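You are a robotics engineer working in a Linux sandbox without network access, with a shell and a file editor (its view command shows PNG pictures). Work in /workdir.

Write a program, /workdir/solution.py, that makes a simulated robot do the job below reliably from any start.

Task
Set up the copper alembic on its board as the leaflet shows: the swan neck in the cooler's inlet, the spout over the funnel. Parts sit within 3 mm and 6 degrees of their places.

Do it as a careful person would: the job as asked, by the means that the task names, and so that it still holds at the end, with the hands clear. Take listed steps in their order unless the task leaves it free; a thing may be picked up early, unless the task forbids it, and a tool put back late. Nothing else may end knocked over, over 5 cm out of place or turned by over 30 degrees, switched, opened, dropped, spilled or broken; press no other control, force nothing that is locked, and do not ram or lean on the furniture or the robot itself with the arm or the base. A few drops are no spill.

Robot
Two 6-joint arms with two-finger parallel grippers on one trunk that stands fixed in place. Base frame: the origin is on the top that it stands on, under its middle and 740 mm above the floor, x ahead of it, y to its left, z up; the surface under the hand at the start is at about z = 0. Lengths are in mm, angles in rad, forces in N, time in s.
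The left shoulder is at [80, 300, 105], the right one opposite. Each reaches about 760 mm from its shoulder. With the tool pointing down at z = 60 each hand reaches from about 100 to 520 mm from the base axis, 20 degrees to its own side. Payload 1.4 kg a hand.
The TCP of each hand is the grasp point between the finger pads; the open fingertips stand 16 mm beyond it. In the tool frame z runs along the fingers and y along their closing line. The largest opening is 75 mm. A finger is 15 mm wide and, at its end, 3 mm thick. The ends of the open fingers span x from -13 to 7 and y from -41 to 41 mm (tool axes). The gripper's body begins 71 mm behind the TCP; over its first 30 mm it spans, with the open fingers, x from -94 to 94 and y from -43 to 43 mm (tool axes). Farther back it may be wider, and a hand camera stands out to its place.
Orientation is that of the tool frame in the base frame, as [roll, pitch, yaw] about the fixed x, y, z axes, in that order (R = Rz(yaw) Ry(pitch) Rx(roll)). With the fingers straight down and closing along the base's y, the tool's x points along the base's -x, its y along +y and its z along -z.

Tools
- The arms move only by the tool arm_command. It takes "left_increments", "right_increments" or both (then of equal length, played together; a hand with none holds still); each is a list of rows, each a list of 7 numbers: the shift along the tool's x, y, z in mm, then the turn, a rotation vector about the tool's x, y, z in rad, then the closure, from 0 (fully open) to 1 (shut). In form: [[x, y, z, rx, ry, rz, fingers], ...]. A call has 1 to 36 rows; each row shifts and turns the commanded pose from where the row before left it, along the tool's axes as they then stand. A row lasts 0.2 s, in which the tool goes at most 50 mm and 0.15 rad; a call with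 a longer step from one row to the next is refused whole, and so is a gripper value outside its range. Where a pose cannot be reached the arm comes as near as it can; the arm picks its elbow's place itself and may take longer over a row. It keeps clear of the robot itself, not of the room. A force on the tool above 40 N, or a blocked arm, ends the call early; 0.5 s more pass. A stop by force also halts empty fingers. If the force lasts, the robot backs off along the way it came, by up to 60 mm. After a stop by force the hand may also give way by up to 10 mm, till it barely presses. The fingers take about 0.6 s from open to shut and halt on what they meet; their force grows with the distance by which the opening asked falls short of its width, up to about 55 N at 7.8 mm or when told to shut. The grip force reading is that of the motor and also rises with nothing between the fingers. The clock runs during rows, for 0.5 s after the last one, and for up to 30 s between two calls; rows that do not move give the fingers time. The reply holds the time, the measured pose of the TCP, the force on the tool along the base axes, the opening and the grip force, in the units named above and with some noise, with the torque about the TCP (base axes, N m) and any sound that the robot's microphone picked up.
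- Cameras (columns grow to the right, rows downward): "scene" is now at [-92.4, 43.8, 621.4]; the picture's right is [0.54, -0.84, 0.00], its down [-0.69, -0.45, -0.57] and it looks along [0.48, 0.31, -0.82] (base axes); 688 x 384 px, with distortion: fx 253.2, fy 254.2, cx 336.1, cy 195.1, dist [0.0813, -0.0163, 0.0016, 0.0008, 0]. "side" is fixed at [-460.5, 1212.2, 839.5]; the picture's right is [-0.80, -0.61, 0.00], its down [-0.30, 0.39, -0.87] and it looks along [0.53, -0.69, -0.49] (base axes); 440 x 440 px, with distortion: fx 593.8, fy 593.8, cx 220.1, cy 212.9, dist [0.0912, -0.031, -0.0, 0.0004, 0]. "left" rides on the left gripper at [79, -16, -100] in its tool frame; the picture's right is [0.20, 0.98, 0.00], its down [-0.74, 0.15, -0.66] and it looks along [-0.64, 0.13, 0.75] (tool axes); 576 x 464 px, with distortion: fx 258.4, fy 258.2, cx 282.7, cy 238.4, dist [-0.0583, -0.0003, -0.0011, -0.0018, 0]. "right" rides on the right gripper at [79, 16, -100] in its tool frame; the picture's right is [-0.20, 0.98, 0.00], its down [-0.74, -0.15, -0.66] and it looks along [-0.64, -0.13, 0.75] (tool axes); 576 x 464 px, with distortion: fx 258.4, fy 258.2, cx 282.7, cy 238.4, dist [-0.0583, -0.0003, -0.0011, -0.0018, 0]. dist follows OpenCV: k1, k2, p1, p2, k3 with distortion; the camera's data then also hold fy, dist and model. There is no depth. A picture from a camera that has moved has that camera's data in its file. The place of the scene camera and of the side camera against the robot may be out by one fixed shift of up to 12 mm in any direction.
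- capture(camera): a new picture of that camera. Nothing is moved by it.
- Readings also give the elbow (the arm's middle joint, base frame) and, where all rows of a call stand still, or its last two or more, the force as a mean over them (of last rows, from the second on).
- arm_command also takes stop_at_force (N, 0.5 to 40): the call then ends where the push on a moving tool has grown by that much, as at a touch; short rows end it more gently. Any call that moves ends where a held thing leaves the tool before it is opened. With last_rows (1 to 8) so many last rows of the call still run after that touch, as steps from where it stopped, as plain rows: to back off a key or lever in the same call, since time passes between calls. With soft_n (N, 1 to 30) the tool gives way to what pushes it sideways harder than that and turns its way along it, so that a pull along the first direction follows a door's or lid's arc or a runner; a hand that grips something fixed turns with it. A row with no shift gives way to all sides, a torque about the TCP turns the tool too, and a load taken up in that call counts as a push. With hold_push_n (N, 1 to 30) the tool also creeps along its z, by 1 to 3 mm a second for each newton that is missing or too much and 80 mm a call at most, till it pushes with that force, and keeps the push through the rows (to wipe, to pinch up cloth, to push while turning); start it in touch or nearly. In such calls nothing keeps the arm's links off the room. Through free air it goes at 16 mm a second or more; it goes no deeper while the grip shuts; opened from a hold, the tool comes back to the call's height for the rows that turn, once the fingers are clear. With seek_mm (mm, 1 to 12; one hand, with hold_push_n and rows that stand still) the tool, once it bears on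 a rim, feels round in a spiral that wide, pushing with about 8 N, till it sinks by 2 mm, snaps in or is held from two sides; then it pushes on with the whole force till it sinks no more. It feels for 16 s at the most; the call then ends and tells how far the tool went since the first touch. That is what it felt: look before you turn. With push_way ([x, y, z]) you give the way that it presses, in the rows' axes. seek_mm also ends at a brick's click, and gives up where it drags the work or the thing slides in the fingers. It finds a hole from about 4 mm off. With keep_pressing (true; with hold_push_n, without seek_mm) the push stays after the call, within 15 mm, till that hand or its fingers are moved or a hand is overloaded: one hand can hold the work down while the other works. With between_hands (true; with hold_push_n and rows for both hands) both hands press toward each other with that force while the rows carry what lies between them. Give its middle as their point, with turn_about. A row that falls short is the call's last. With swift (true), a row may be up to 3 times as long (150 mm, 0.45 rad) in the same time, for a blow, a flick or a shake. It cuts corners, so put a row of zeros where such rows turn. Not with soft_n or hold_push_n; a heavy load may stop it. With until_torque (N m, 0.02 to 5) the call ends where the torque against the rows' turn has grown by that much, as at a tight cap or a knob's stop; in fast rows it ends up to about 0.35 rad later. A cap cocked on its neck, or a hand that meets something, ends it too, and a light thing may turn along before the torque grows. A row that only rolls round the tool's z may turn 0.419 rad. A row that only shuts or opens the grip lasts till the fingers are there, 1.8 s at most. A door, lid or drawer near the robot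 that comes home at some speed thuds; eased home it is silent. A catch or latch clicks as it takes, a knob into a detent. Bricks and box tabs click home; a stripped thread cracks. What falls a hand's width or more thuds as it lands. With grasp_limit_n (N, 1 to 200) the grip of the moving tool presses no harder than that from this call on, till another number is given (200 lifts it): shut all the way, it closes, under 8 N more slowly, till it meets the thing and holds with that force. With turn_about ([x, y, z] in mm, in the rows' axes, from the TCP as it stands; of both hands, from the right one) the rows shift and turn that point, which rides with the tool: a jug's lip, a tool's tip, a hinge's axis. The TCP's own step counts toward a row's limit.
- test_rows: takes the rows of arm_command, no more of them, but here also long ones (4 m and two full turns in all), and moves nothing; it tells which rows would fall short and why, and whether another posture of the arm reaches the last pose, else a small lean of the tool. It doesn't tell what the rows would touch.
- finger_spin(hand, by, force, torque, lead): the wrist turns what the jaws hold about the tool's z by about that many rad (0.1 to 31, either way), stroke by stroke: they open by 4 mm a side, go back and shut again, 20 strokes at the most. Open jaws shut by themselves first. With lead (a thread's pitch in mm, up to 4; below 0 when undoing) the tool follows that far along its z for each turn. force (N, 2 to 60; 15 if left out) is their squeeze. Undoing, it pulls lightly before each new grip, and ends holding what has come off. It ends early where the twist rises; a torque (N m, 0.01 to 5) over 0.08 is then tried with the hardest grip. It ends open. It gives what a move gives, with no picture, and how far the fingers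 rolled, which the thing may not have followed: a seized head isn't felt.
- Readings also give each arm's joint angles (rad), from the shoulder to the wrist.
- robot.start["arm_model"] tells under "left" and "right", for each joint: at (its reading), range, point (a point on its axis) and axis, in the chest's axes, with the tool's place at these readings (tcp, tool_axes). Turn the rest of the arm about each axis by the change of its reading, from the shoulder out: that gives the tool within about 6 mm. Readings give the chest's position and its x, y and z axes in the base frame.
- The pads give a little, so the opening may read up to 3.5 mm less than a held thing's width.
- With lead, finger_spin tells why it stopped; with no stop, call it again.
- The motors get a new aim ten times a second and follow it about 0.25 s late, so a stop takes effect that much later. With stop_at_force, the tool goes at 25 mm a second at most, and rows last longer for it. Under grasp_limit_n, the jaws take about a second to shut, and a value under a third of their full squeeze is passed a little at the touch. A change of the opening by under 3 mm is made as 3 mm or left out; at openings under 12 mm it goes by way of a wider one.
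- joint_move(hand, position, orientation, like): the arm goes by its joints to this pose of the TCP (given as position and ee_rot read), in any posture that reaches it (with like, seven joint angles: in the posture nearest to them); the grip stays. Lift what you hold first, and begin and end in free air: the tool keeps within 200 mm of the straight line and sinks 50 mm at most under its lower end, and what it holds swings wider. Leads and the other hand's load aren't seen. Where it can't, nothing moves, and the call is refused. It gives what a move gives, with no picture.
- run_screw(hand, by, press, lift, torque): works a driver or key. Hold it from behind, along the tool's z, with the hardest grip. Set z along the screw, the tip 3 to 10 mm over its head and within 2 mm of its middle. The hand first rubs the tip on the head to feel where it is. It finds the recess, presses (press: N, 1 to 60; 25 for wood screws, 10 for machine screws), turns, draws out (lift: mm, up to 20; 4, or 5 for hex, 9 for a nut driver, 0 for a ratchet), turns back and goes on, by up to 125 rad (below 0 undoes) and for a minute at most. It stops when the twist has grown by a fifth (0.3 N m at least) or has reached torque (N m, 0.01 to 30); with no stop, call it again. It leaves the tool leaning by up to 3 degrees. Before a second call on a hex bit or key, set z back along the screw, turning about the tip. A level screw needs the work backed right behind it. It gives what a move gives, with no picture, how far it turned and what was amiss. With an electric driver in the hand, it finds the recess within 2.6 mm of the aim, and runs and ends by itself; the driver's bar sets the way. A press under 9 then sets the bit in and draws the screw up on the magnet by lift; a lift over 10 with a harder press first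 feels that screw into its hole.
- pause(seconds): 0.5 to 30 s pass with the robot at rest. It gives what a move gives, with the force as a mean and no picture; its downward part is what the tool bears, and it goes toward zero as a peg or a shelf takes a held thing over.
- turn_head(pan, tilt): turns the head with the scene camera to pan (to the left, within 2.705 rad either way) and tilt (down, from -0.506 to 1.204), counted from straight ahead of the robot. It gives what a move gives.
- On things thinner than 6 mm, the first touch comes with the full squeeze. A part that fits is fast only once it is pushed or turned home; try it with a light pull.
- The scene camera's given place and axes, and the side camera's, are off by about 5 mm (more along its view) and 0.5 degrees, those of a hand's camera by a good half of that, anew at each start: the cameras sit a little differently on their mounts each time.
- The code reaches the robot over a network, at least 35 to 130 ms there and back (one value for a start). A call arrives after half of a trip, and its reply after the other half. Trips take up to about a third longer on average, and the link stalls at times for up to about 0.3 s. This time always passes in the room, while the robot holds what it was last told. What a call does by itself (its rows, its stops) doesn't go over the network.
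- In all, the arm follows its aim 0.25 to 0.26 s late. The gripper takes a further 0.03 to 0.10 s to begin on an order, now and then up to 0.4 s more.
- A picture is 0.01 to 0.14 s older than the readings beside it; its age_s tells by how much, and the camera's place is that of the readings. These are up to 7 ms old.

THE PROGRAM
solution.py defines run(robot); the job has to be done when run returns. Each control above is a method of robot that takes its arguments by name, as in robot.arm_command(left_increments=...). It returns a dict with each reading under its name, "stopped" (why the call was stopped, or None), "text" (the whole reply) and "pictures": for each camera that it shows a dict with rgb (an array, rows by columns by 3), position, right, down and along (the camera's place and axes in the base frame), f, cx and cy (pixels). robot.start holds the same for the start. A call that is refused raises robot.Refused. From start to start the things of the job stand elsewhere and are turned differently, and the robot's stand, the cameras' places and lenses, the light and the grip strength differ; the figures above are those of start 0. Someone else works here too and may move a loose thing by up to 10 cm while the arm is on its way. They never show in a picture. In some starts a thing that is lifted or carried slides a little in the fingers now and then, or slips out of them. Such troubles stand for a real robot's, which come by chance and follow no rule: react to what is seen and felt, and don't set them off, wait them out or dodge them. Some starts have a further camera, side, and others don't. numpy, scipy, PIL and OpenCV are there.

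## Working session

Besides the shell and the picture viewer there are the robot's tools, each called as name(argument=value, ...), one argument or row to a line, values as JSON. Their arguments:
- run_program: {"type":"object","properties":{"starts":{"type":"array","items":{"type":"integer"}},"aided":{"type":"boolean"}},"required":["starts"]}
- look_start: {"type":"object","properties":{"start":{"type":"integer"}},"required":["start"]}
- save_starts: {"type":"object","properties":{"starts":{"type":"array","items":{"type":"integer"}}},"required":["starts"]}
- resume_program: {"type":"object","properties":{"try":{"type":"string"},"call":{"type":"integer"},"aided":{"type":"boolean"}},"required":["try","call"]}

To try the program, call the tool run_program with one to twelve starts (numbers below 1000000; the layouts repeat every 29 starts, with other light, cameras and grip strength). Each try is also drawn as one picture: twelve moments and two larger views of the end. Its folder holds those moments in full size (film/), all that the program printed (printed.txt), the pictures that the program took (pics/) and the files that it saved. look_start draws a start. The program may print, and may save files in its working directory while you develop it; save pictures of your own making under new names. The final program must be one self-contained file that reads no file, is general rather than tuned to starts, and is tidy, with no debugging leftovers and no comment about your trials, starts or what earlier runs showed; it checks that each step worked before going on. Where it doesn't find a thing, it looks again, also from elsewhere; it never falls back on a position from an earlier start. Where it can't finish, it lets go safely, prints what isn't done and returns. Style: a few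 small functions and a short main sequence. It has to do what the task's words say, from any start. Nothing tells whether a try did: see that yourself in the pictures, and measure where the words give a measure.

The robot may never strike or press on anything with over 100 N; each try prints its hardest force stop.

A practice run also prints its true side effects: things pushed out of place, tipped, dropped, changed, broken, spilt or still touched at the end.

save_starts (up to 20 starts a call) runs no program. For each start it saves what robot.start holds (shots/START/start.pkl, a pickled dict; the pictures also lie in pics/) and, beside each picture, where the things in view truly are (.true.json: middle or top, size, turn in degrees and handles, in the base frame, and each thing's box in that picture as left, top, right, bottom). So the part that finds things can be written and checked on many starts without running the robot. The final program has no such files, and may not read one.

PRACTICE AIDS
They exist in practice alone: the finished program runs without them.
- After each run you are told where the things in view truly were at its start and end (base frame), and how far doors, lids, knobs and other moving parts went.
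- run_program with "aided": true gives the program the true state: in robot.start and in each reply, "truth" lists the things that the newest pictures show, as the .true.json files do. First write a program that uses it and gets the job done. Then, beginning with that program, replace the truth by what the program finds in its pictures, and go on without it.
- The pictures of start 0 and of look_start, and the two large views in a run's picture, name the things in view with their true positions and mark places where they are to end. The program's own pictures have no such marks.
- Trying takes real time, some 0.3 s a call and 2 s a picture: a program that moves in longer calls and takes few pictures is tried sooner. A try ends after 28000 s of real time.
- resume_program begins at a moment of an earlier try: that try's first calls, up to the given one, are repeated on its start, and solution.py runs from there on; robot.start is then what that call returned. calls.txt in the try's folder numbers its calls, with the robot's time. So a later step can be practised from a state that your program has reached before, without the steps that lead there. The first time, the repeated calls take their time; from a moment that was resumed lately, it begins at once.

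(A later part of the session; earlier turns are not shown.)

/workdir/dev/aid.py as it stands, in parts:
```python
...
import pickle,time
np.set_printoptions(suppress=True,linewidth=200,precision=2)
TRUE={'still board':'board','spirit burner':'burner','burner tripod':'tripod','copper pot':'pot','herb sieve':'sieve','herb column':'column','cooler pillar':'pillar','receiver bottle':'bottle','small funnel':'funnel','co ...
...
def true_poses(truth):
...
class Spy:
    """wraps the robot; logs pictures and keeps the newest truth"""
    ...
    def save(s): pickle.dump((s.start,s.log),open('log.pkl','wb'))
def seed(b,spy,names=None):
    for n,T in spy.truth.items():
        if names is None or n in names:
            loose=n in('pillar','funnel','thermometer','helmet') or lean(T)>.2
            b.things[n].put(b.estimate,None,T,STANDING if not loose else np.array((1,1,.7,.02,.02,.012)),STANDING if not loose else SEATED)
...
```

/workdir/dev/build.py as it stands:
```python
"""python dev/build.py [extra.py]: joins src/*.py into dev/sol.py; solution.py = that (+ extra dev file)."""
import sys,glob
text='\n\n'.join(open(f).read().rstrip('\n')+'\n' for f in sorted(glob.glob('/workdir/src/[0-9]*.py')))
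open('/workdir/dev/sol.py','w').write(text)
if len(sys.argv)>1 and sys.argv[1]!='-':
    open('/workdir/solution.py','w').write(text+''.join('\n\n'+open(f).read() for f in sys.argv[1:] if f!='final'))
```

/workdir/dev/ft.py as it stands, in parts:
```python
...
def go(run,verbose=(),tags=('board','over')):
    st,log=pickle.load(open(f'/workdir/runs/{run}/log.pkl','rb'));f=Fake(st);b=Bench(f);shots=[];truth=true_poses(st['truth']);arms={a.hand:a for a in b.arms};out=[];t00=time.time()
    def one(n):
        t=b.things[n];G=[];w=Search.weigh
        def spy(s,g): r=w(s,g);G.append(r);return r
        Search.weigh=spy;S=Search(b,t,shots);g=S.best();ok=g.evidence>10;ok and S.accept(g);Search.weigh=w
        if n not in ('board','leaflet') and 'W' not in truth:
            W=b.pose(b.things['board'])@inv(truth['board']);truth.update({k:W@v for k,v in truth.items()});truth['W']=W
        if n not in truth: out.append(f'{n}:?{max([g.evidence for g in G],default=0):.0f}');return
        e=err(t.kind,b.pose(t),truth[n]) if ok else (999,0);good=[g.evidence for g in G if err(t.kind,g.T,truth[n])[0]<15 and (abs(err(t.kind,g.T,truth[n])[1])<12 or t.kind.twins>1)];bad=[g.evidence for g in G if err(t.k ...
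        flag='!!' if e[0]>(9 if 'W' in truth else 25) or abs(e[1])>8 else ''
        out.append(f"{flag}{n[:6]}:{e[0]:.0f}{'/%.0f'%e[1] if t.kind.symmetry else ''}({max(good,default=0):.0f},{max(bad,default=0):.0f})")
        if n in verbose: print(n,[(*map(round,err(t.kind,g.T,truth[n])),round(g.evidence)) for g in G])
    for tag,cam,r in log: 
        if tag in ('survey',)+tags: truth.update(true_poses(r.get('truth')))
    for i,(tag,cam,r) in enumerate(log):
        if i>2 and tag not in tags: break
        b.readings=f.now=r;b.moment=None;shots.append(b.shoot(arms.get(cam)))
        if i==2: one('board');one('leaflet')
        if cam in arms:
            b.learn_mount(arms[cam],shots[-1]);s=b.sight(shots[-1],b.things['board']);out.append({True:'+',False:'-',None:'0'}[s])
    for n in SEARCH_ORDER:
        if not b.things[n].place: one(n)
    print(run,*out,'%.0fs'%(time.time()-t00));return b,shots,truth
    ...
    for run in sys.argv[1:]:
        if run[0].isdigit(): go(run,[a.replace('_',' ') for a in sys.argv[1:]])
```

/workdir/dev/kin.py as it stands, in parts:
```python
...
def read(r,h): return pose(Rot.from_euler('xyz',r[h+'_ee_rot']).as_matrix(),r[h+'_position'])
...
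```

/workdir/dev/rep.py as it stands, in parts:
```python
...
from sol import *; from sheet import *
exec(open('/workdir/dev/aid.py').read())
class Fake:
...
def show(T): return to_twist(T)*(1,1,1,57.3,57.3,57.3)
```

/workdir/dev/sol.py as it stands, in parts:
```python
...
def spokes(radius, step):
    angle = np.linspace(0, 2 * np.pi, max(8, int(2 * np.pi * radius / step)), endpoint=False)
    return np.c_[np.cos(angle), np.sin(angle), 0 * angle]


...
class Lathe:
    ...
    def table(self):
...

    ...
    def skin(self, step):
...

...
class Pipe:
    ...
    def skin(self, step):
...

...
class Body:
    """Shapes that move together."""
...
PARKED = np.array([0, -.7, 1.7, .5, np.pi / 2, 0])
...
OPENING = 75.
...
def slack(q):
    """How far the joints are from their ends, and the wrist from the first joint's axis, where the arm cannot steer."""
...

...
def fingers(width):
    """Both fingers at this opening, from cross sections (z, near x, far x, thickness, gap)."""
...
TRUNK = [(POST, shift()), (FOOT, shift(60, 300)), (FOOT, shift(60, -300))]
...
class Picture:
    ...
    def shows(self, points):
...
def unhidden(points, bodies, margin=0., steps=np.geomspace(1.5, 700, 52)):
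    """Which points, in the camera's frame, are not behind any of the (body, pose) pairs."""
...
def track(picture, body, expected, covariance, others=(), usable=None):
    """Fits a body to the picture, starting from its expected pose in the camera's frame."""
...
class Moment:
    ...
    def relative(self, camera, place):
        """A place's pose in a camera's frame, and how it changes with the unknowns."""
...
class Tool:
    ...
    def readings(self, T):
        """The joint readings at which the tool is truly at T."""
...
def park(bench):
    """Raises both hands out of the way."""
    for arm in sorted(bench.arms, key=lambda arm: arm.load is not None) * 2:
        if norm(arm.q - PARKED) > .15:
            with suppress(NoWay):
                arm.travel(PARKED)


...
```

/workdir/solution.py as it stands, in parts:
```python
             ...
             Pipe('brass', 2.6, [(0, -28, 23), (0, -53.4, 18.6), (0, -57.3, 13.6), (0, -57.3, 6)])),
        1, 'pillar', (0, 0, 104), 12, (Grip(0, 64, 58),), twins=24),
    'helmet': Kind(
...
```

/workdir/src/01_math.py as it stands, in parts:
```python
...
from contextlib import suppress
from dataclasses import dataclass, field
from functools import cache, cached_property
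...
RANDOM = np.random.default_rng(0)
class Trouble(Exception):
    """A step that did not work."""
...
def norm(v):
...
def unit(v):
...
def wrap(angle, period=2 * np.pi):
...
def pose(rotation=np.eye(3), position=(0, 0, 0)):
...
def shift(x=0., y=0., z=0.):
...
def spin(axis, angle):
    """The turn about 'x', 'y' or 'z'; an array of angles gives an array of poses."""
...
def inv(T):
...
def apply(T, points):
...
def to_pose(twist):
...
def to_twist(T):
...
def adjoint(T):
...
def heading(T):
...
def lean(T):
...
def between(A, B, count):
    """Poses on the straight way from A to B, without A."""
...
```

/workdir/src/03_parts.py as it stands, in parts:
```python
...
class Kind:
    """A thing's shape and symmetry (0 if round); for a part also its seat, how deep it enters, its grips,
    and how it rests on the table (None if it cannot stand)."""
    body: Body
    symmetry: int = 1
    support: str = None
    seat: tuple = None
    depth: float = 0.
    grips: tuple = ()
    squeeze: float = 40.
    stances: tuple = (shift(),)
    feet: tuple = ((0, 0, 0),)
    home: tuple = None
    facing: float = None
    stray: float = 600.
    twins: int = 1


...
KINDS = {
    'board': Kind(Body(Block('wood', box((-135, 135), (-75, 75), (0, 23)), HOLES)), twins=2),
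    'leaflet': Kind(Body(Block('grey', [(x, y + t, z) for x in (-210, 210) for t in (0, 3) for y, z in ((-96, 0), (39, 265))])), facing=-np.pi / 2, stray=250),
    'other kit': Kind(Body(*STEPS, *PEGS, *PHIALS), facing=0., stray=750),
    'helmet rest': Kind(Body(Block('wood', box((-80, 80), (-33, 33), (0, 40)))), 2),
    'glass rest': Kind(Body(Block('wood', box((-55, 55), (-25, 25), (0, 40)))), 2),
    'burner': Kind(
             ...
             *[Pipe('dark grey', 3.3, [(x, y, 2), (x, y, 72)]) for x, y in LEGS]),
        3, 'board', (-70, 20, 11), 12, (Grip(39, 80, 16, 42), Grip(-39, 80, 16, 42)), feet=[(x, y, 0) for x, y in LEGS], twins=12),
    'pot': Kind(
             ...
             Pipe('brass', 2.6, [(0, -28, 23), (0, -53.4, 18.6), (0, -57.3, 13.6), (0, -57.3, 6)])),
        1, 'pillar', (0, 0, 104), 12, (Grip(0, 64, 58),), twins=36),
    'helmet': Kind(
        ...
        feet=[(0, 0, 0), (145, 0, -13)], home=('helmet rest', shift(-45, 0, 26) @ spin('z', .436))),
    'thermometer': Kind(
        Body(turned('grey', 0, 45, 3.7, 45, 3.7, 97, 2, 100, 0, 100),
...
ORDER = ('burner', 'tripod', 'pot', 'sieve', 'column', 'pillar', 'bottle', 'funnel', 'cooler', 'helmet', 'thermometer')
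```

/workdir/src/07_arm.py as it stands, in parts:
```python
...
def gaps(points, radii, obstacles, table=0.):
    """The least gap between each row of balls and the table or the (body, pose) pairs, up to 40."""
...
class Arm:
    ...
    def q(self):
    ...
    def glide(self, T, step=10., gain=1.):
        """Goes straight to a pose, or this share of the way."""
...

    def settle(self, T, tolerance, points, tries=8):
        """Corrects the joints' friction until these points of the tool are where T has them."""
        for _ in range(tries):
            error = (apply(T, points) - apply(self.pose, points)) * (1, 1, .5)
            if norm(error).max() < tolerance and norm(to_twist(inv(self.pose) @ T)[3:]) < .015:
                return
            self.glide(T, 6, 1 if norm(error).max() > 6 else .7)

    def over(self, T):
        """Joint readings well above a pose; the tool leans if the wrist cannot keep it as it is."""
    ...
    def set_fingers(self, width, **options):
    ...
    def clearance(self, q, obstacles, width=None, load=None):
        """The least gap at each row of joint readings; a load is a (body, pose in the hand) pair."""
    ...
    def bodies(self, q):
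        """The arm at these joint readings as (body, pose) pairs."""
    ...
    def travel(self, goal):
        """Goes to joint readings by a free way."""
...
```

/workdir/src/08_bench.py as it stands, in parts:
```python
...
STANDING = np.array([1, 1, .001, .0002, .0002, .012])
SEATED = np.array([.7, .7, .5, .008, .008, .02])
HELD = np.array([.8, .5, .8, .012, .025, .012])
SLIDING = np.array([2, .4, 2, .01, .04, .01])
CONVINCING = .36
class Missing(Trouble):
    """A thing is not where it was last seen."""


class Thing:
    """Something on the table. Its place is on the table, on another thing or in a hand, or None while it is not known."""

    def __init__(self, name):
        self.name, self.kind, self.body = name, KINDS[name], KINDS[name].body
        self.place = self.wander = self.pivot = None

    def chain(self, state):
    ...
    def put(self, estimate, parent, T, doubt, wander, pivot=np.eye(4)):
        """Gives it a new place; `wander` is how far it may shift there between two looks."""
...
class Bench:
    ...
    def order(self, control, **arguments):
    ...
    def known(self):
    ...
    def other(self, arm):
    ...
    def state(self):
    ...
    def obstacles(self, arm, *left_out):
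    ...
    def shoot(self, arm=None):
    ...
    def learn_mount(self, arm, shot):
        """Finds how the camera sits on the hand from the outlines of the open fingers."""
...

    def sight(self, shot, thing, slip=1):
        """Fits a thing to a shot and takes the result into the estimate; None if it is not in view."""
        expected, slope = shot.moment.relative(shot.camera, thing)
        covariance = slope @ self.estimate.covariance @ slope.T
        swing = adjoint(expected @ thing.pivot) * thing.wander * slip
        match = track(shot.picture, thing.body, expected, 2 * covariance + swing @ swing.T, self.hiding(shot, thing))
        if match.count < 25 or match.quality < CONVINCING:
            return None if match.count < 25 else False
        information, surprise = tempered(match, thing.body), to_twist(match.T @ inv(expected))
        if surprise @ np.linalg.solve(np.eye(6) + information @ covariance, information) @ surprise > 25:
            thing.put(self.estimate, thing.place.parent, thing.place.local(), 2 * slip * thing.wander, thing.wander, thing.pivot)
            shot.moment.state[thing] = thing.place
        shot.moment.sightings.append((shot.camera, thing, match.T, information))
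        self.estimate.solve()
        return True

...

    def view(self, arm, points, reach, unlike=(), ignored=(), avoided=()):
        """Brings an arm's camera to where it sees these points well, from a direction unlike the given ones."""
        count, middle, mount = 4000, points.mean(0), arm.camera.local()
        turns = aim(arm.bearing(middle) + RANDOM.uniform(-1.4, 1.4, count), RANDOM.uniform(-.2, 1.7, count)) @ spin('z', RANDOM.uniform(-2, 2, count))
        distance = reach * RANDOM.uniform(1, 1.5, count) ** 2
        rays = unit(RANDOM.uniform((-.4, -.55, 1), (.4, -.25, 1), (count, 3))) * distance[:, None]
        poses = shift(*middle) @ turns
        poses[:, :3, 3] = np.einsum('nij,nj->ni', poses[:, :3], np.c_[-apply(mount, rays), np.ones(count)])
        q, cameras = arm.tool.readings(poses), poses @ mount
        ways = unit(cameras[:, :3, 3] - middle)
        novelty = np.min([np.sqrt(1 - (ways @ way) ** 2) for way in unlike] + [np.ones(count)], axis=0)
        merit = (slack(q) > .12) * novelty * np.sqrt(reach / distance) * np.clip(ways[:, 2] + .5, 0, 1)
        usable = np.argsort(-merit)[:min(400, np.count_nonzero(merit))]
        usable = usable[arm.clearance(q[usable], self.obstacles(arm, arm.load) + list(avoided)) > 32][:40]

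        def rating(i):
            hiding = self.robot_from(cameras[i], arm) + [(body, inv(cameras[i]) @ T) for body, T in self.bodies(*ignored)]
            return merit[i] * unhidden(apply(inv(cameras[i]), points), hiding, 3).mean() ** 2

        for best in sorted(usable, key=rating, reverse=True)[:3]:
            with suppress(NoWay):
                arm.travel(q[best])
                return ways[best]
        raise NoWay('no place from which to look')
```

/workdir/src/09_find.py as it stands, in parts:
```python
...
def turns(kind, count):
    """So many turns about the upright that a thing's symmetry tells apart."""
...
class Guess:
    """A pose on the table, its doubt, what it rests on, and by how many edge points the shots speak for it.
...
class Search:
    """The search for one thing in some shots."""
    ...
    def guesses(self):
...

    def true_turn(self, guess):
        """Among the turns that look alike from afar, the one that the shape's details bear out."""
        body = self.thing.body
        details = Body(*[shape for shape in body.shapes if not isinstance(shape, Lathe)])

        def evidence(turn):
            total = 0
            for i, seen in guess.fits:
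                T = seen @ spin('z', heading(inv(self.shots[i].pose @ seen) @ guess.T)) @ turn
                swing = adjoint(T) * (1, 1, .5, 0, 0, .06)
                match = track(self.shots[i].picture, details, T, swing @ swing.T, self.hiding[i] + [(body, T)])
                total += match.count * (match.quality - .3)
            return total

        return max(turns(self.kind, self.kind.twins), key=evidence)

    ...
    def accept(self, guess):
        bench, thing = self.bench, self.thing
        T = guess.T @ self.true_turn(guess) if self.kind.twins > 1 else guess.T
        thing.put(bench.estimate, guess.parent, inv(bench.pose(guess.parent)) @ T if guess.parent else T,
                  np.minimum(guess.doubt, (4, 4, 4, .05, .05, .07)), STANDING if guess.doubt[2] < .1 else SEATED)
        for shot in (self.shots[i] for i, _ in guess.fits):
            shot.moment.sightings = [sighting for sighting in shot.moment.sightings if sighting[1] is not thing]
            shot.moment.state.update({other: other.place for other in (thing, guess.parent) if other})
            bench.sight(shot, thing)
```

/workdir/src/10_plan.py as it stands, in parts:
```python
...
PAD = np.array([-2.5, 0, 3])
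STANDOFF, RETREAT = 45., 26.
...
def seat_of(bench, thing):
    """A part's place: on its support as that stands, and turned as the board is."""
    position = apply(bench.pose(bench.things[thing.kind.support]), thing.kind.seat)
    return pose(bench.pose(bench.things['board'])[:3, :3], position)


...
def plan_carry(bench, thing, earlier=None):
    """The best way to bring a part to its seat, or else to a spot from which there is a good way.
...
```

```bash
cd /workdir && python - <<'EOF'
import re
def sub(path, old, new, count=1):
    s=open(path).read(); assert s.count(old)>=1, (path, old); open(path,'w').write(s.replace(old,new,count))

sub('src/03_parts.py','''    """A thing's shape and symmetry (0 if round); for a part also its seat, how deep it enters, its grips,
    and how it rests on the table (None if it cannot stand)."""
    body: Body
    symmetry: int = 1
    support: str = None
    seat: tuple = None
    depth: float = 0.
    grips: tuple = ()
    squeeze: float = 40.
    stances: tuple = (shift(),)
    feet: tuple = ((0, 0, 0),)
    home: tuple = None
    facing: float = None
    stray: float = 600.
    twins: int = 1
''','''    """What is known of a thing beforehand."""
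    body: Body
    symmetry: int = 1               # how many turns about the upright look the same; 0 if it is round
    support: str = None             # the thing on which it is to sit,
    seat: tuple = None              # where on that,
    depth: float = 0.               # and how deep it enters there
    grips: tuple = ()
    squeeze: float = 40.
    stances: tuple = (shift(),)     # the poses in which it can rest on the table
    feet: tuple = ((0, 0, 0),)      # the points that have to meet their places
    home: tuple = None              # the rest in which it is kept, and its pose there
    facing: float = None            # its heading, if it always faces the robot
    stray: float = 600.             # how far to the side of the board it is looked for
    twins: int = 1                  # how many turns only its details tell apart
''')
sub('src/03_parts.py','twins=12)','twins=24)')
sub('src/03_parts.py','twins=36)','twins=60)')

sub('src/07_arm.py','''    def settle(self, T, tolerance, points, tries=8):
        """Corrects the joints' friction until these points of the tool are where T has them."""
        for _ in range(tries):
            error = (apply(T, points) - apply(self.pose, points)) * (1, 1, .5)
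            if norm(error).max() < tolerance and norm(to_twist(inv(self.pose) @ T)[3:]) < .015:
                return
            self.glide(T, 6, 1 if norm(error).max() > 6 else .7)
''','''    def settle(self, T, tolerance, points):
        """Corrects the joints' friction until these points of the tool are where T has them, or something holds it back."""
        strain = np.zeros(3)
        for _ in range(12):
            before = apply(self.pose, points)
            error = apply(T, points) - before
            miss = norm(error * (1, 1, .5)).max()
            if norm(strain) > 6 or (miss < tolerance and norm(to_twist(inv(self.pose) @ T)[3:]) < .015):
                return
            gain = 1 if miss > 6 else .7
            self.glide(T, 6, gain)
            strain += (gain * error + before - apply(self.pose, points)).mean(0)
''')

sub('src/08_bench.py','''    """A thing is not where it was last seen."""
''','''    """A thing is not where it was last seen."""

    def __init__(self, thing):
        super().__init__(f'the {thing.name} is not seen')
        self.thing = thing
''')
sub('src/08_bench.py','''        self.place = self.wander = self.pivot = None
''','''        self.place = self.wander = self.pivot = self.origin = None
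        self.clarity = 1.
''')
sub('src/08_bench.py','''    def sight(self, shot, thing, slip=1):
        """Fits a thing to a shot and takes the result into the estimate; None if it is not in view."""
        expected, slope = shot.moment.relative(shot.camera, thing)
        covariance = slope @ self.estimate.covariance @ slope.T
        swing = adjoint(expected @ thing.pivot) * thing.wander * slip
        match = track(shot.picture, thing.body, expected, 2 * covariance + swing @ swing.T, self.hiding(shot, thing))
        if''','''    def match(self, shot, thing, slip=1):
        """A thing's fit to a shot, with the pose at which it was expected there and that pose's covariance."""
        expected, slope = shot.moment.relative(shot.camera, thing)
        covariance = slope @ self.estimate.covariance @ slope.T
        swing = adjoint(expected @ thing.pivot) * thing.wander * slip
        return track(shot.picture, thing.body, expected, 2 * covariance + swing @ swing.T, self.hiding(shot, thing)), expected, covariance

    def sight(self, shot, thing, slip=1):
        """Takes a thing's fit to a shot into the estimate; False if it is not there, None if it is not in view."""
        match, expected, covariance = self.match(shot, thing, slip)
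        if''')
sub('src/08_bench.py','''    def view(self, arm,''','''    def head_shot(self, pan):
        self.order('turn_head', pan=float(pan), tilt=.9)
        return self.shoot()

    def review(self, point):
        """Turns the scene camera toward a point; raises if a thing on the table has faded from its place."""
        shot = self.head_shot(np.arctan2(point[1], point[0] + 400))
        for thing in self.known():
            match = None if thing.place.parent else self.match(shot, thing)[0]
            if match and match.count > 20:
                before, thing.clarity = thing.clarity, match.quality
                if match.quality < min(CONVINCING, .6 * before):
                    raise Missing(thing)

    def view(self, arm,''')
sub('src/08_bench.py','''                arm.travel(q[best])
                return ways[best]
''','''                return arm.travel(q[best])
''')
sub('src/01_math.py','from dataclasses import dataclass, field','from dataclasses import dataclass, field, replace')

s=open('src/09_find.py').read()
a=s.index('    def true_turn(');b=s.index('        thing.put(bench.estimate, guess.parent')
s=s[:a]+'''    def truly_turned(self, guess):
        """The guess in the turn that the shape's details bear out, and no surer than that turn is."""
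        body, count = self.thing.body, self.kind.twins
        details = Body(*[shape for shape in body.shapes if not isinstance(shape, Lathe)])

        def evidence(turn, i, seen):
            T = seen @ spin('z', heading(inv(self.shots[i].pose @ seen) @ guess.T)) @ turn
            swing = adjoint(T) * (1, 1, .5, 0, 0, .025)
            match = track(self.shots[i].picture, details, T, swing @ swing.T, self.hiding[i] + [(body, T)])
            return match.count * (match.quality - .3)

        scores = np.array([sum(evidence(turn, *fit) for fit in guess.fits) for turn in turns(self.kind, count)])
        rival = scores[np.abs(wrap(np.arange(count) - scores.argmax(), count)) > 4 * (count > 8)].max()
        return replace(guess, T=guess.T @ turns(self.kind, count)[scores.argmax()], evidence=min(guess.evidence, 5 * (scores.max() - rival)))

    def best(self):
        guess = max(map(self.weigh, self.guesses()), key=lambda guess: guess.evidence, default=Guess(None, None))
        return self.truly_turned(guess) if self.kind.twins > 1 and guess.fits else guess

    def least_seen(self):
        """The free spot round the board that the shots show worst."""
        board = self.bench.things['board']
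        spots = RANDOM.uniform((40, -450, 25), (520, 450, 25), (400, 3)) + (0, self.bench.pose(board)[1, 3] if board.place else 0, 0)
        spots, seen = spots[gaps(spots[:, None], np.zeros(1), self.bench.bodies() + TRUNK, -np.inf) > 22], 0
        for shot, hiding in zip(self.shots, self.hiding):
            points = apply(inv(shot.pose), spots)
            seen += shot.picture.shows(points) * unhidden(points, hiding, 10) / norm(points) ** 2
        return spots[seen.argmin()]

    def accept(self, guess):
        bench, thing, T = self.bench, self.thing, guess.T
'''+s[b:]
open('src/09_find.py','w').write(s)

sub('src/10_plan.py','''    """A part's place: on its support as that stands, and turned as the board is."""
    position = apply(bench.pose(bench.things[thing.kind.support]), thing.kind.seat)
    return pose(bench.pose(bench.things['board'])[:3, :3], position)
''','''    """A part's place: on its support as that stands, drawn a little toward its true place, and turned as the board is."""
    board, kind, true = bench.pose(bench.things['board']), thing.kind, np.zeros(3)
    position = apply(bench.pose(bench.things[kind.support]), kind.seat)
    while kind.support:
        true, kind = true + kind.seat, KINDS[kind.support]
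    pull = (apply(board, true) - position) * (1, 1, 0)
    return pose(board[:3, :3], position + unit(pull) * min(norm(pull), .5))
''')
EOF
cat > src/11_handle.py <<'EOF'
# ---------------------------------------------------------------- taking a part and setting it down

def approach(bench, thing, plan):
    """Brings the open fingers round a part, looking at it on the way."""
    arm, planned = plan.arm, bench.pose(thing)

    def tool(back):
        return bench.pose(thing) @ plan.grasp @ shift(z=-back)

    arm.set_fingers(plan.grip.opening)
    farther = arm.tool.readings(np.array([tool(STANDOFF + extra) for extra in (20, 40, 60)]))
    free = (slack(farther) > .08) & (arm.clearance(farther, bench.obstacles(arm)) > 12)
    arm.travel(arm.tool.readings(tool(STANDOFF + 20 * free.cumprod().sum())))
    bench.review(planned[:3, 3])
    for back in (STANDOFF, 20, 0)[not free[0]:]:
        bench.look([arm], [thing])
        if norm(apply(bench.pose(thing), thing.body.middle) - apply(planned, thing.body.middle)) > 10:
            raise Trouble(f'the {thing.name} needs another grasp')
        arm.glide(tool(back), 7)
        arm.settle(tool(back), .8 + back / 20, [PAD])


def take(bench, thing, plan):
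    arm, pad = plan.arm, shift(*PAD)
    approach(bench, thing, plan)
    offset = to_twist(inv(arm.pose @ pad) @ bench.pose(thing) @ plan.grasp @ pad) * (1, 0, 1, 0, 1, 1)
    arm.set_fingers(0, grasp_limit_n=thing.kind.squeeze)
    if abs(arm.width + 1 - plan.grip.width) > 4.5:
        arm.set_fingers(plan.grip.opening)
        raise Missing(thing)
    arm.load, thing.origin = thing, bench.pose(thing)
    thing.put(bench.estimate, arm.tool, pad @ to_pose(offset) @ inv(plan.grasp @ pad), HELD, SLIDING, plan.grasp @ pad)
    arm.glide(shift(z=thing.kind.depth + 14) @ arm.pose, 5)
    bench.look([arm], [thing])


class Landing:
    """A held part on its way down to its seat, or to a spot on the table."""

    def __init__(self, bench, plan):
        self.bench, self.plan, self.arm, self.thing = bench, plan, plan.arm, plan.arm.load
        self.support = bench.things[self.thing.kind.support] if plan.spot is None else None
        self.depth, self.watchers = self.thing.kind.depth, [self.arm]

    def goal(self):
        return (seat_of(self.bench, self.thing) if self.support else self.plan.spot) @ spin('z', self.plan.turn)

    def tool(self, height):
        return shift(z=height) @ self.goal() @ inv(self.thing.place.local())

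    def feet(self):
        return apply(self.thing.place.local(), self.thing.kind.feet)

    def offset(self):
        """How far the part's feet are to the side of their places, and how high above them."""
        error = apply(self.arm.pose, self.feet()) - apply(self.tool(0), self.feet())
        return norm(error[:, :2]).max(), error[:, 2].mean()

    def look(self):
        below = [self.bench.things['board'], self.support] if self.support else []
        self.bench.look(self.watchers, dict.fromkeys(below + [self.thing]))

    def call_watcher(self):
        """Has the other hand's camera look on from the side, if it can get there."""
        watcher, body = self.bench.other(self.arm), self.thing.body
        foot = body.skin[body.skin[:, 2] < self.depth + 12]
        points = apply(shift(z=self.depth) @ self.goal(), foot[::1 + len(foot) // 30])
        own_way = unit(self.arm.camera.chain(self.bench.state())[0][:3, 3] - points.mean(0))
        stops = self.arm.tool.readings(np.array([self.tool(0), self.tool(0) @ shift(z=-RETREAT)]))
        with suppress(NoWay):
            self.bench.view(watcher, points, 130 + np.ptp(points, axis=0).max() / 2, [own_way], [self.thing, self.support],
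                            [part for q in stops for part in self.arm.bodies(q)])
            self.watchers.append(watcher)

    def lower(self, target):
        """Goes down to this height in short steps, and eases off if the part bears on something before."""
        height, lag = self.offset()[1], 0.
        while height > target + .4 and lag < 3.5:
            step = min(height - target, 2.5 if height > self.depth - 3 else 5)
            self.arm.glide(shift(z=-step) @ between(self.arm.pose, self.tool(height), 2)[0], 2)
            lag, height = max(0, .9 * lag + step - height + self.offset()[1]), self.offset()[1]
        if lag >= 3.5:
            self.arm.glide(shift(z=lag - 1) @ self.arm.pose)

    def steer(self):
        """Lines the part up over its place by sight and lowers it in."""
        for attempt in range(10):
            self.look()
            side, height = self.offset()
            if height > self.depth + 8 or (height > self.depth - 2 and side > .7 + attempt / 10):
                self.arm.settle(self.tool(self.depth + 4), .4, self.feet())
            elif height > 3:
                self.lower(1.5)
            else:
                return self.arm.settle(self.tool(.6), .4, self.feet())
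        raise Trouble(f'the {self.thing.name} does not go in')

    def let_go(self):
        bench, arm, thing = self.bench, self.arm, self.thing
        local = inv(bench.pose(self.support)) @ bench.pose(thing) if self.support else bench.pose(thing)
        arm.set_fingers(min(OPENING, arm.width + 16))
        thing.put(bench.estimate, self.support, shift(z=-.6) @ local, 2 * SEATED, SEATED)
        arm.load = None
        arm.glide(arm.pose @ shift(z=-RETREAT), 6)


def set_down(bench, plan):
    landing = Landing(bench, plan)
    plan.arm.travel(plan.arm.over(landing.tool(landing.depth + 7)))
    if landing.support:
        landing.call_watcher()
    landing.steer()
    landing.let_go()
    landing.look()


def back_off(bench, arm):
    """Gets a hand out of a tight place: straight up with a load, else along its fingers."""
    load = arm.load and (arm.load.body, arm.load.place.local())
    if arm.clearance(arm.q[None], bench.obstacles(arm, arm.load), load=load) < 8:
        with suppress(Trouble):
            arm.glide(shift(z=arm.load.kind.depth + 7) @ arm.pose if load else arm.pose @ shift(z=-RETREAT), 5)
EOF
cat > src/12_task.py <<'EOF'
# ---------------------------------------------------------------- the job

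SEARCH_ORDER = ('other kit', 'pot', 'helmet rest', 'glass rest', 'tripod', 'pillar', 'helmet', 'cooler', 'column', 'sieve',
                'bottle', 'funnel', 'thermometer', 'burner')
OVER_LEAFLET, OVER_PARTS = 270., 160.


def park(bench):
    """Raises both hands out of the way."""
    for arm in sorted(bench.arms, key=lambda arm: arm.load is not None) * 2:
        if norm(arm.q - PARKED) > .15:
            with suppress(NoWay):
                arm.travel(PARKED)


def head_shots(bench):
    return [bench.head_shot(pan) for pan in (-.5, .5, 0)]


def add_hand_shot(bench, shots, arms, spot, reach):
    """Adds a picture of the table round a spot, from a new side, by the first free arm that can take it."""
    board, earlier = bench.things['board'], [shot.pose[:3, 3] - spot for shot in shots]
    for arm in (arm for arm in arms if not arm.load):
        with suppress(NoWay):
            bench.view(arm, spokes(90, 40) * 90 + (*spot[:2], 30), reach, [unit(way) for way in earlier if norm(way) < 500], bench.known())
            shots.append(bench.shoot(arm))
            if arm.width > OPENING - 1:
                bench.learn_mount(arm, shots[-1])
            if board.place:
                bench.sight(shots[-1], board)
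            return


def seek(bench, thing, shots):
    """Finds a thing in the shots, and adds closer ones as long as they leave doubt."""
    bench.floor = OVER_PARTS if bench.things['leaflet'].place else OVER_LEAFLET
    try:
        for attempt in range(7):
            search = Search(bench, thing, shots)
            guess = search.best()
            if guess.evidence > 60 * .75 ** attempt:
                return search.accept(guess)
            spot = guess.T[:3, 3] if guess.fits and attempt != 3 else search.least_seen()
            add_hand_shot(bench, shots, bench.arms[::1 if spot[1] > 0 else -1], spot, 220)
            park(bench)
        raise Missing(thing)
    finally:
        bench.floor = 0.


def survey(bench):
    """Raises the hands, finds the board, calibrates both arms on it, and finds everything else."""
    for arm in bench.arms:
        arm.travel(np.r_[arm.q[0], PARKED[1:]])
    park(bench)
    shots, board = head_shots(bench), bench.things['board']
    seek(bench, board, shots)
    with suppress(Missing):
        seek(bench, bench.things['leaflet'], shots)
    bench.floor = OVER_PARTS if bench.things['leaflet'].place else OVER_LEAFLET
    for arm in bench.arms:
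        for reach in (330, 270):
            add_hand_shot(bench, shots, [arm], bench.pose(board)[:3, 3], reach)
        park(bench)
    for name in SEARCH_ORDER:
        with suppress(Missing):
            seek(bench, bench.things[name], shots)


def seated(bench, thing):
    if not thing.place or thing.place.parent is not bench.things[thing.kind.support]:
        return False
    error = inv(seat_of(bench, thing)) @ bench.pose(thing)
    turn = wrap(heading(error), 2 * np.pi / thing.kind.symmetry) if thing.kind.symmetry else 0
    return norm(error[:3, 3]) < 2.5 and max(lean(error), abs(turn)) < .08


def recover(bench, trouble):
    """Clears the hands after something went wrong, and looks for what has moved or fallen."""
    lost = [trouble.thing] if isinstance(trouble, Missing) else []
    for arm in bench.arms:
        if arm.load and arm.width < 3:
            lost.append(arm.load)
            arm.load.put(bench.estimate, None, arm.load.origin, STANDING, STANDING)
            arm.load = None
        back_off(bench, arm)
    park(bench)
    for thing in set(lost) - {arm.load for arm in bench.arms}:
        with suppress(Missing):
            seek(bench, thing, head_shots(bench))


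def install(bench, thing):
    """Brings a part to its seat, starting over after whatever goes wrong. A part that will not go there is put back."""
    plan = None
    for attempt in range(10):
        try:
            if not thing.place:
                raise Missing(thing)
            if not (plan and plan.arm.load):
                bench.review(bench.pose(thing)[:3, 3])
                plan = plan_carry(bench, thing)
                take(bench, thing, plan)
            plan = plan_carry(bench, thing, plan)
            set_down(bench, plan)
            park(bench)
        except Trouble as trouble:
            print(f'{thing.name}: {trouble}')
            recover(bench, trouble)
        if seated(bench, thing):
            return
    if plan and plan.arm.load:
        set_down(bench, replace(plan, spot=thing.origin, turn=0.))
    raise Trouble(f'the {thing.name} could not be seated')


def run(robot):
    bench = Bench(robot)
    try:
        survey(bench)
        for name in ORDER:
            install(bench, bench.things[name])
    except Trouble as trouble:
        print(f'Stopped: {trouble}.')
    with suppress(Trouble):
        park(bench)
    left = [name for name in ORDER if not seated(bench, bench.things[name])]
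    print('Not in place: ' + ', '.join(left) if left else 'The alembic is set up.')
EOF
python - <<'EOF'
s=open('/workdir/dev/ft.py').read()
s=s.replace("for n in SEARCH_ORDER:","for n in SEARCH_ORDER:").replace("({max(good,default=0):.0f},","({g.evidence:.0f}|{max(good,default=0):.0f},")
s=s.replace("go(run,[a.replace('_',' ') for a in sys.argv[1:]])","go(run,[a.replace('_',' ') for a in sys.argv[1:]],('board',) if 'B' in sys.argv else ('board','over'))")
open('/workdir/dev/ft.py','w').write(s)
EOF
python dev/build.py; export OMP_NUM_THREADS=1 OPENBLAS_NUM_THREADS=1; (python dev/ft.py B 017_start37 017_start52 017_start43 017_start31 > /tmp/o1 2>&1 &  python dev/ft.py B 017_start40 017_start44 017_start54 017_start57 > /tmp/o2 2>&1; wait); cat /tmp/o1 /tmp/o2
```

```text
017_start37 board:7/0(150|150,-14) leafle:8/0(119|119,0) + + other :6/-1(134|134,-12) pot:3(114|114,5) helmet rest:?63 glass :2/-0(38|38,-7) tripod:1/-1(216|216,3) pillar:2(80|80,60) helmet:2/-0(96|96,23) cooler:5/-1(34|0,-14) column:2(190|190,-46) sieve:3(71|71,-7) bottle:4(76|76,7) funnel:4(37|37,-17) thermo:4(32|32,-6) burner:1(35|35,2) 51s
017_start52 board:4/-1(190|190,-1) leafle:3/-1(165|165,57) + + + + other :3/0(14|14,-89) pot:5(33|33,3) !!helmet:999/0(4|0,4) glass :3/1(59|59,35) tripod:2/1(250|254,-30) !!pillar:36(76|0,22) helmet:4/0(83|83,40) cooler:4/5(47|78,2) column:2(60|60,-51) sieve:3(48|48,-28) bottle:1(96|96,-20) funnel:2(90|90,-40) thermo:3(54|54,12) burner:3(51|51,-4) 57s
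017_start43 board:5/-0(163|163,46) leafle:7/-1(162|162,98) + + + + !!other :999/0(-58|0,-58) pot:3(93|93,47) helmet:1/0(97|97,0) glass :1/1(57|57,4) tripod:1/0(299|299,24) pillar:2(100|100,38) !!helmet:17/1(102|97,53) cooler:4/1(55|138,13) column:5(145|145,9) sieve:4(85|85,12) bottle:4(63|63,13) funnel:3(74|74,-38) thermo:4(63|63,17) burner:5(48|48,-6) 58s
017_start31 board:9/0(206|206,1) leafle:10/0(167|167,0) + + + other kit:?89 pot:0(65|65,25) helmet:0/1(84|84,11) glass :2/-0(52|52,-7) tripod:1/0(247|247,-18) pillar:1(82|82,32) helmet:2/0(104|104,26) cooler:1/-1(32|93,8) column:1(92|92,3) sieve:1(58|58,17) bottle:1(104|104,7) funnel:1(58|58,-36) thermo:3(43|43,17) burner:1(42|42,7) 49s
017_start40 board:7/-0(212|212,21) leafle:9/-0(156|156,0) + + + + other :1/-0(122|122,-24) pot:2(118|118,46) helmet:1/1(127|127,-3) glass :1/0(62|62,4) tripod:1/1(187|288,7) pillar:3(119|119,61) helmet:2/0(95|95,45) !!cooler:999/0(4|125,-22) column:1(146|146,18) sieve:3(91|91,-20) bottle:1(103|103,16) funnel:2(94|94,-27) thermo:1(46|46,-8) burner:2(38|38,-0) 61s
017_start44 board:3/-0(64|64,-30) leafle:2/0(164|164,57) + + + + other :2/-0(86|86,-8) pot:3(131|131,13) helmet:2/0(84|84,-2) glass :2/1(64|64,-8) tripod:1/1(274|305,3) pillar:2(101|101,44) !!helmet:9/1(89|0,55) !!cooler:999/0(8|49,0) column:1(130|130,16) sieve:2(47|47,-19) !!bottle:999(-4|0,-4) funnel:5(84|84,-37) thermo:3(46|46,-4) burner:4(14|14,1) 58s
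017_start54 board:11/0(158|158,-2) leafle:13/1(120|120,70) + + + + other :6/-1(102|102,-1) pot:3(111|111,32) helmet:1/0(65|65,5) glass :2/-0(71|71,-2) tripod:2/0(101|163,1) pillar:3(78|78,56) helmet:4/-0(81|81,65) cooler:4/-0(27|87,0) column:2(161|161,-52) sieve:3(80|80,-34) bottle:2(82|82,7) funnel:5(61|61,-26) thermo:5(45|45,-23) burner:2(68|68,-6) 53s
017_start57 board:11/-0(234|234,-35) leafle:10/-0(172|172,0) + + + + !!other :39/0(14|9,14) !!pot:11(98|98,48) !!helmet:999/0(-4|0,-4) glass :6/1(40|40,36) tripod:6/1(319|319,-13) !!pillar:39(58|0,34) helmet:4/1(139|139,27) cooler:8/1(58|143,-4) !!column:12(93|93,-57) !!sieve:12(79|79,-17) !!bottle:10(51|51,-10) funnel:5(76|76,-41) thermo:4(45|45,13) burner:7(54|54,-1) 54s
```

```bash
cd /workdir && cat > /tmp/c31.py <<'EOF'
import sys; sys.path.insert(0,'/workdir/dev')
from rep import *
run=sys.argv[1]
st,log=pickle.load(open(f'/workdir/runs/{run}/log.pkl','rb'));f=Fake(st);b=Bench(f);shots=[];truth=true_poses(st['truth']);arms={a.hand:a for a in b.arms};B=b.things['board']
for i,(tag,cam,r) in enumerate(log):
    truth.update(true_poses(r.get('truth')))
    b.readings=f.now=r;b.moment=None;shots.append(b.shoot(arms.get(cam)))
    if i==2:
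        for n in ('board','leaflet'): S=Search(b,b.things[n],shots);S.accept(S.best())
    if cam in arms:
        b.learn_mount(arms[cam],shots[-1]);m=b.match(shots[-1],B)[0];s=b.sight(shots[-1],B)
        print(tag,cam,s,'%d %.2f'%(m.count,m.quality),show(inv(truth['board'])@b.pose(B)),show(truth['board'])[:2],shots[-1].pose[:3,3],b.estimate.used)
EOF
python /tmp/c31.py 017_start31; python /tmp/c31.py 017_start57; python /tmp/c31.py 017_start40
```

```text
board left True 228 0.68 [-4.19  1.83 -0.   -0.    0.    0.08] [239. 234.] [202.51 335.41 304.84] 92
board right True 218 0.72 [-3.11  1.63 -0.   -0.    0.    0.1 ] [239. 234.] [167.11 139.23 347.91] 92
board right True 231 0.63 [-2.81  1.24 -0.   -0.    0.    0.03] [239. 234.] [359.32 -87.08 245.13] 92
over left None 0 0.00 [-2.79  1.24 -0.   -0.    0.    0.03] [239. 234.] [215.86 424.31 295.76] 92
over left None 0 0.00 [-2.78  1.25 -0.   -0.    0.    0.03] [239. 234.] [404.01 433.49 297.81] 92
over right None 20 0.56 [-2.75  1.23 -0.   -0.    0.    0.03] [239. 234.] [  93.48 -125.03  332.3 ] 92
over right True 191 0.67 [-3.43  0.75 -0.   -0.    0.   -0.1 ] [239. 234.] [ 215.01 -123.77  270.42] 92
board left True 266 0.65 [ -0.66 -11.39  -0.    -0.     0.    -0.64] [322. 115.] [206.25 139.56 352.  ] 92
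board left True 247 0.62 [  0.25 -10.87  -0.    -0.    -0.    -0.55] [322. 115.] [ 96.32 341.25 270.09] 92
board right True 220 0.65 [ 0.54 -9.87 -0.   -0.    0.   -0.42] [322. 115.] [230.52 -77.87 306.01] 92
board right True 282 0.58 [ 0.71 -9.93 -0.   -0.    0.   -0.42] [322. 115.] [ 75.9  148.89 262.55] 92
over right True 42 0.64 [ 0.82 -9.97 -0.   -0.    0.   -0.4 ] [322. 115.] [228.62  36.69 324.19] 92
over left None 0 0.00 [ 0.82 -9.98 -0.   -0.    0.   -0.4 ] [322. 115.] [281.29 379.08 313.05] 92
over right None 0 0.00 [ 0.83 -9.99 -0.   -0.    0.   -0.4 ] [322. 115.] [ 308.49 -239.18  317.73] 92
board left True 242 0.67 [-4.05 -2.86 -0.   -0.   -0.   -0.47] [ 265. -223.] [300.27 -43.99 321.19] 92
board left True 202 0.75 [-3.4  -2.23 -0.   -0.   -0.   -0.28] [ 265. -223.] [  -9.47 -202.47  255.3 ] 92
board right True 301 0.67 [-3.09 -2.85 -0.   -0.   -0.   -0.32] [ 265. -223.] [  93.64 -137.19  310.88] 92
board right True 246 0.77 [-1.3  -2.56 -0.   -0.   -0.   -0.37] [ 265. -223.] [ 176.08 -190.66  346.61] 92
over left True 216 0.65 [-0.63 -2.23 -0.    0.   -0.   -0.17] [ 265. -223.] [ 48.79 105.67 313.77] 92
over left False 96 0.33 [-0.62 -2.26 -0.    0.   -0.   -0.17] [ 265. -223.] [338.53 188.62 318.29] 92
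over right None 0 0.00 [-0.62 -2.26 -0.    0.   -0.   -0.17] [ 265. -223.] [ 141.34 -508.69  342.38] 92
over right None 0 0.00 [-0.62 -2.26 -0.    0.   -0.   -0.17] [ 265. -223.] [ 316.06 -429.1   311.43] 92
```

```bash
cd /workdir && python - <<'EOF'
def sub(path, old, new, count=1):
    s=open(path).read(); assert s.count(old)>=1, (path, old); open(path,'w').write(s.replace(old,new,count))
sub('src/09_find.py','np.minimum(guess.doubt, (4, 4, 4, .05, .05, .07))','np.r_[guess.doubt[:5], .06]')
sub('src/12_task.py','''        park(bench)
    for name in SEARCH_ORDER:''','''        park(bench)
    for side in (1, -1):
        for x in (170, 420):
            add_hand_shot(bench, shots, bench.arms[::side], np.array([x, bench.pose(board)[1, 3] + 330 * side, 0]), 300)
        park(bench)
    for name in SEARCH_ORDER:''')
EOF
cat > dev/watch.py <<'EOF'
# dev-only: logs pictures and prints diagnostics; the program itself never uses the truth
import pickle,time,traceback
np.set_printoptions(suppress=True,linewidth=200,precision=1)
_src=open('/dev/null').read() if 0 else None
EOF
python - <<'EOF'
a=open('/workdir/dev/aid.py').read()
head=a[:a.index('def seed(')]
open('/workdir/dev/watch.py','w').write(head.replace('precision=2','precision=1')+'''
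import traceback
def show(T): return to_twist(T)*(1,1,1,57.3,57.3,57.3)
TRACE=[]
def note(*a): TRACE.append(' '.join(map(str,a)))
def hook(owner,name,before=None,after=None):
    f=owner[name] if isinstance(owner,dict) else getattr(owner,name)
    def g(*a,**k):
        if before: before(*a)
        r=f(*a,**k)
        if after: after(r,*a)
        return r
    owner.__setitem__(name,g) if isinstance(owner,dict) else setattr(owner,name,g)
_run=run
def run(robot):
    spy=Spy(robot);G=globals();t0=time.time();spy.tag='survey'
    def tag(s): spy.tag=s;note('--',s,'call',spy.calls,'pic',len(spy.log))
    hook(G,'take',lambda b,t,p:(tag('take '+t.name),note('   plan',p.arm.hand,'merit %.2f tilt %.0f'%(p.merit,np.degrees(lean(p.grasp@spin('y',np.pi)))),p.grip,p.spot is not None)))
    hook(G,'set_down',lambda b,p:(tag('put '+p.arm.load.name),note('   plan merit %.2f'%p.merit,p.spot is not None)))
    hook(G,'recover',lambda b,t:tag('recover %s'%t))
    hook(G,'seek',lambda b,t,s:tag('seek '+t.name))
    hook(Search,'best',None,lambda g,s:note('   guess %.0f'%g.evidence,None if g.T is None else show(g.T)[[0,1,2,5]],'on',g.parent and g.parent.name))
    hook(Landing,'look',None,lambda r,s:s.arm.load and note('   side %.2f height %.2f'%s.offset(),len(s.watchers)))
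    hook(Landing,'let_go',lambda s:note('   release side %.2f height %.2f'%s.offset(),'force',s.bench.readings[s.arm.hand+'_wrist_force']))
    def matched(r,b,shot,t,slip=1):
        if r[0].count>20 and (r[0].quality<.42 or slip>1): note('      weak',t.name,'%d %.2f'%(r[0].count,r[0].quality),'slip',slip,'pic',len(spy.log))
    hook(Bench,'match',None,matched)
    def done(r,b,t):
        tr=spy.truth;note('   DONE',t.name,'est',show(inv(seat_of(b,t))@b.pose(t))[:5],'true',(inv(tr['board'])@tr[t.name])[:3,3] if t.name in tr and 'board' in tr else '','%.0fs'%(time.time()-t0),'unknowns',b.estimate.used)
    hook(G,'install',None,done)
    try: _run(spy)
    except Exception: print(traceback.format_exc()[-900:])
    finally:
        print('calls',spy.calls,'pics',len(spy.log),'%.0fs'%(time.time()-t0));open('trace.txt','w').write('\\n'.join(TRACE)+'\\n');spy.save()
''')
EOF
python dev/build.py dev/watch.py; export OMP_NUM_THREADS=1 OPENBLAS_NUM_THREADS=1; (python dev/ft.py 017_start37 017_start52 017_start43 017_start31 > /tmp/o1 2>&1 &  python dev/ft.py 017_start40 017_start44 017_start54 017_start57 > /tmp/o2 2>&1; wait); cat /tmp/o1 /tmp/o2; df -h /workdir | tail -1; du -sh runs
```

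```text
017_start37 board:6/0(150|150,-14) leafle:8/0(121|121,0) + + + 0 0 0 other :6/-1(191|191,-4) pot:1(169|169,10) helmet:2/-0(65|65,13) glass :3/-1(46|46,-16) tripod:1/-1(298|310,0) pillar:4(98|98,57) helmet:3/-0(95|95,10) cooler:3/2(51|174,-36) column:1(214|214,-61) sieve:2(92|92,-36) bottle:2(76|76,8) funnel:3(35|35,-54) thermo:4(48|48,-7) burner:3(40|40,3) 65s
017_start52 board:3/-1(190|190,-1) leafle:2/-1(165|165,0) + + + + 0 0 0 0 other :4/0(88|88,0) pot:6(105|105,22) helmet:1/0(99|99,9) glass :2/1(58|58,-25) tripod:2/1(209|265,-40) pillar:2(112|112,32) helmet:3/0(133|133,29) cooler:2/1(43|128,-14) column:2(127|127,-71) sieve:3(82|82,-59) bottle:1(97|97,-12) funnel:2(90|90,-47) thermo:2(50|50,13) burner:2(70|70,-3) 65s
017_start43 board:5/-0(214|214,47) leafle:6/-1(166|166,96) + + + + 0 0 0 0 !!other :999/0(-37|0,-37) pot:3(168|168,54) helmet:3/0(118|118,-48) glass :2/1(71|71,3) tripod:2/0(246|323,24) pillar:3(128|128,41) helmet:2/0(153|153,64) cooler:2/1(57|207,7) column:4(160|160,8) sieve:1(97|97,-12) bottle:3(85|85,14) funnel:3(107|107,-39) thermo:4(65|65,-11) burner:2(38|38,0) 59s
017_start31 board:8/0(206|206,5) leafle:9/1(167|167,0) + + + 0 0 0 + other :3/0(69|69,-183) pot:6(129|0,29) helmet:3/1(96|96,11) glass :2/0(58|58,-17) tripod:5/0(264|286,-43) pillar:1(112|112,38) helmet:2/0(128|128,36) cooler:2/-1(51|108,-16) column:4(146|146,-39) sieve:4(75|75,-29) bottle:2(107|107,15) funnel:3(75|75,-56) thermo:2(63|63,15) burner:4(60|60,2) 74s
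017_start40 board:6/-1(212|212,21) leafle:9/-1(156|156,0) + + + + + - 0 0 other :2/-0(120|120,-2) pot:2(191|191,5) helmet:1/1(126|126,24) glass :1/0(62|62,-4) tripod:2/1(344|344,3) pillar:2(155|155,21) helmet:5/0(92|92,30) !!cooler:999/0(0|127,4) column:2(147|147,7) sieve:3(98|98,-49) bottle:2(107|107,4) funnel:1(88|88,-31) thermo:2(52|52,-5) burner:2(32|32,-1) 66s
017_start44 board:6/-0(64|64,-30) leafle:4/0(164|164,0) + + + + + 0 + 0 other :2/-1(91|91,-56) pot:2(179|179,-2) helmet:3/0(79|79,-3) glass :2/1(82|82,-23) tripod:1/1(276|330,-6) pillar:2(135|135,14) helmet:6/1(147|147,8) cooler:3/4(19|114,-30) column:2(178|178,-25) sieve:3(88|88,-20) !!bottle:999(-12|0,-12) funnel:1(117|117,-45) thermo:1(54|54,-28) burner:4(14|14,5) 61s
017_start54 board:8/0(157|157,-2) leafle:9/1(123|123,0) + + + + 0 + + + other :6/-1(122|122,-20) pot:3(164|164,44) helmet:1/0(86|86,10) glass :2/-0(70|70,-23) tripod:2/0(86|181,-23) pillar:3(109|109,32) helmet:2/-0(117|117,17) cooler:2/1(14|155,-23) column:1(247|247,-90) sieve:3(103|103,-43) bottle:1(82|82,-6) funnel:2(59|59,-44) thermo:3(61|61,-19) burner:1(69|69,-1) 63s
017_start57 board:5/-1(234|234,-19) leafle:4/-0(171|171,0) + + + + + 0 0 other :8/1(72|72,0) pot:3(127|127,45) helmet:2/1(92|92,-2) glass :3/1(40|40,-12) tripod:2/1(293|298,-3) pillar:4(100|100,29) helmet:2/1(136|136,51) cooler:2/0(66|161,-23) column:4(141|141,-52) sieve:3(69|69,-22) bottle:3(71|71,-0) funnel:3(75|75,-44) thermo:5(45|45,10) burner:1(71|71,4) 70s
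/dev/vda        252G  4.9G   77G   6% /
1.9G	runs
```

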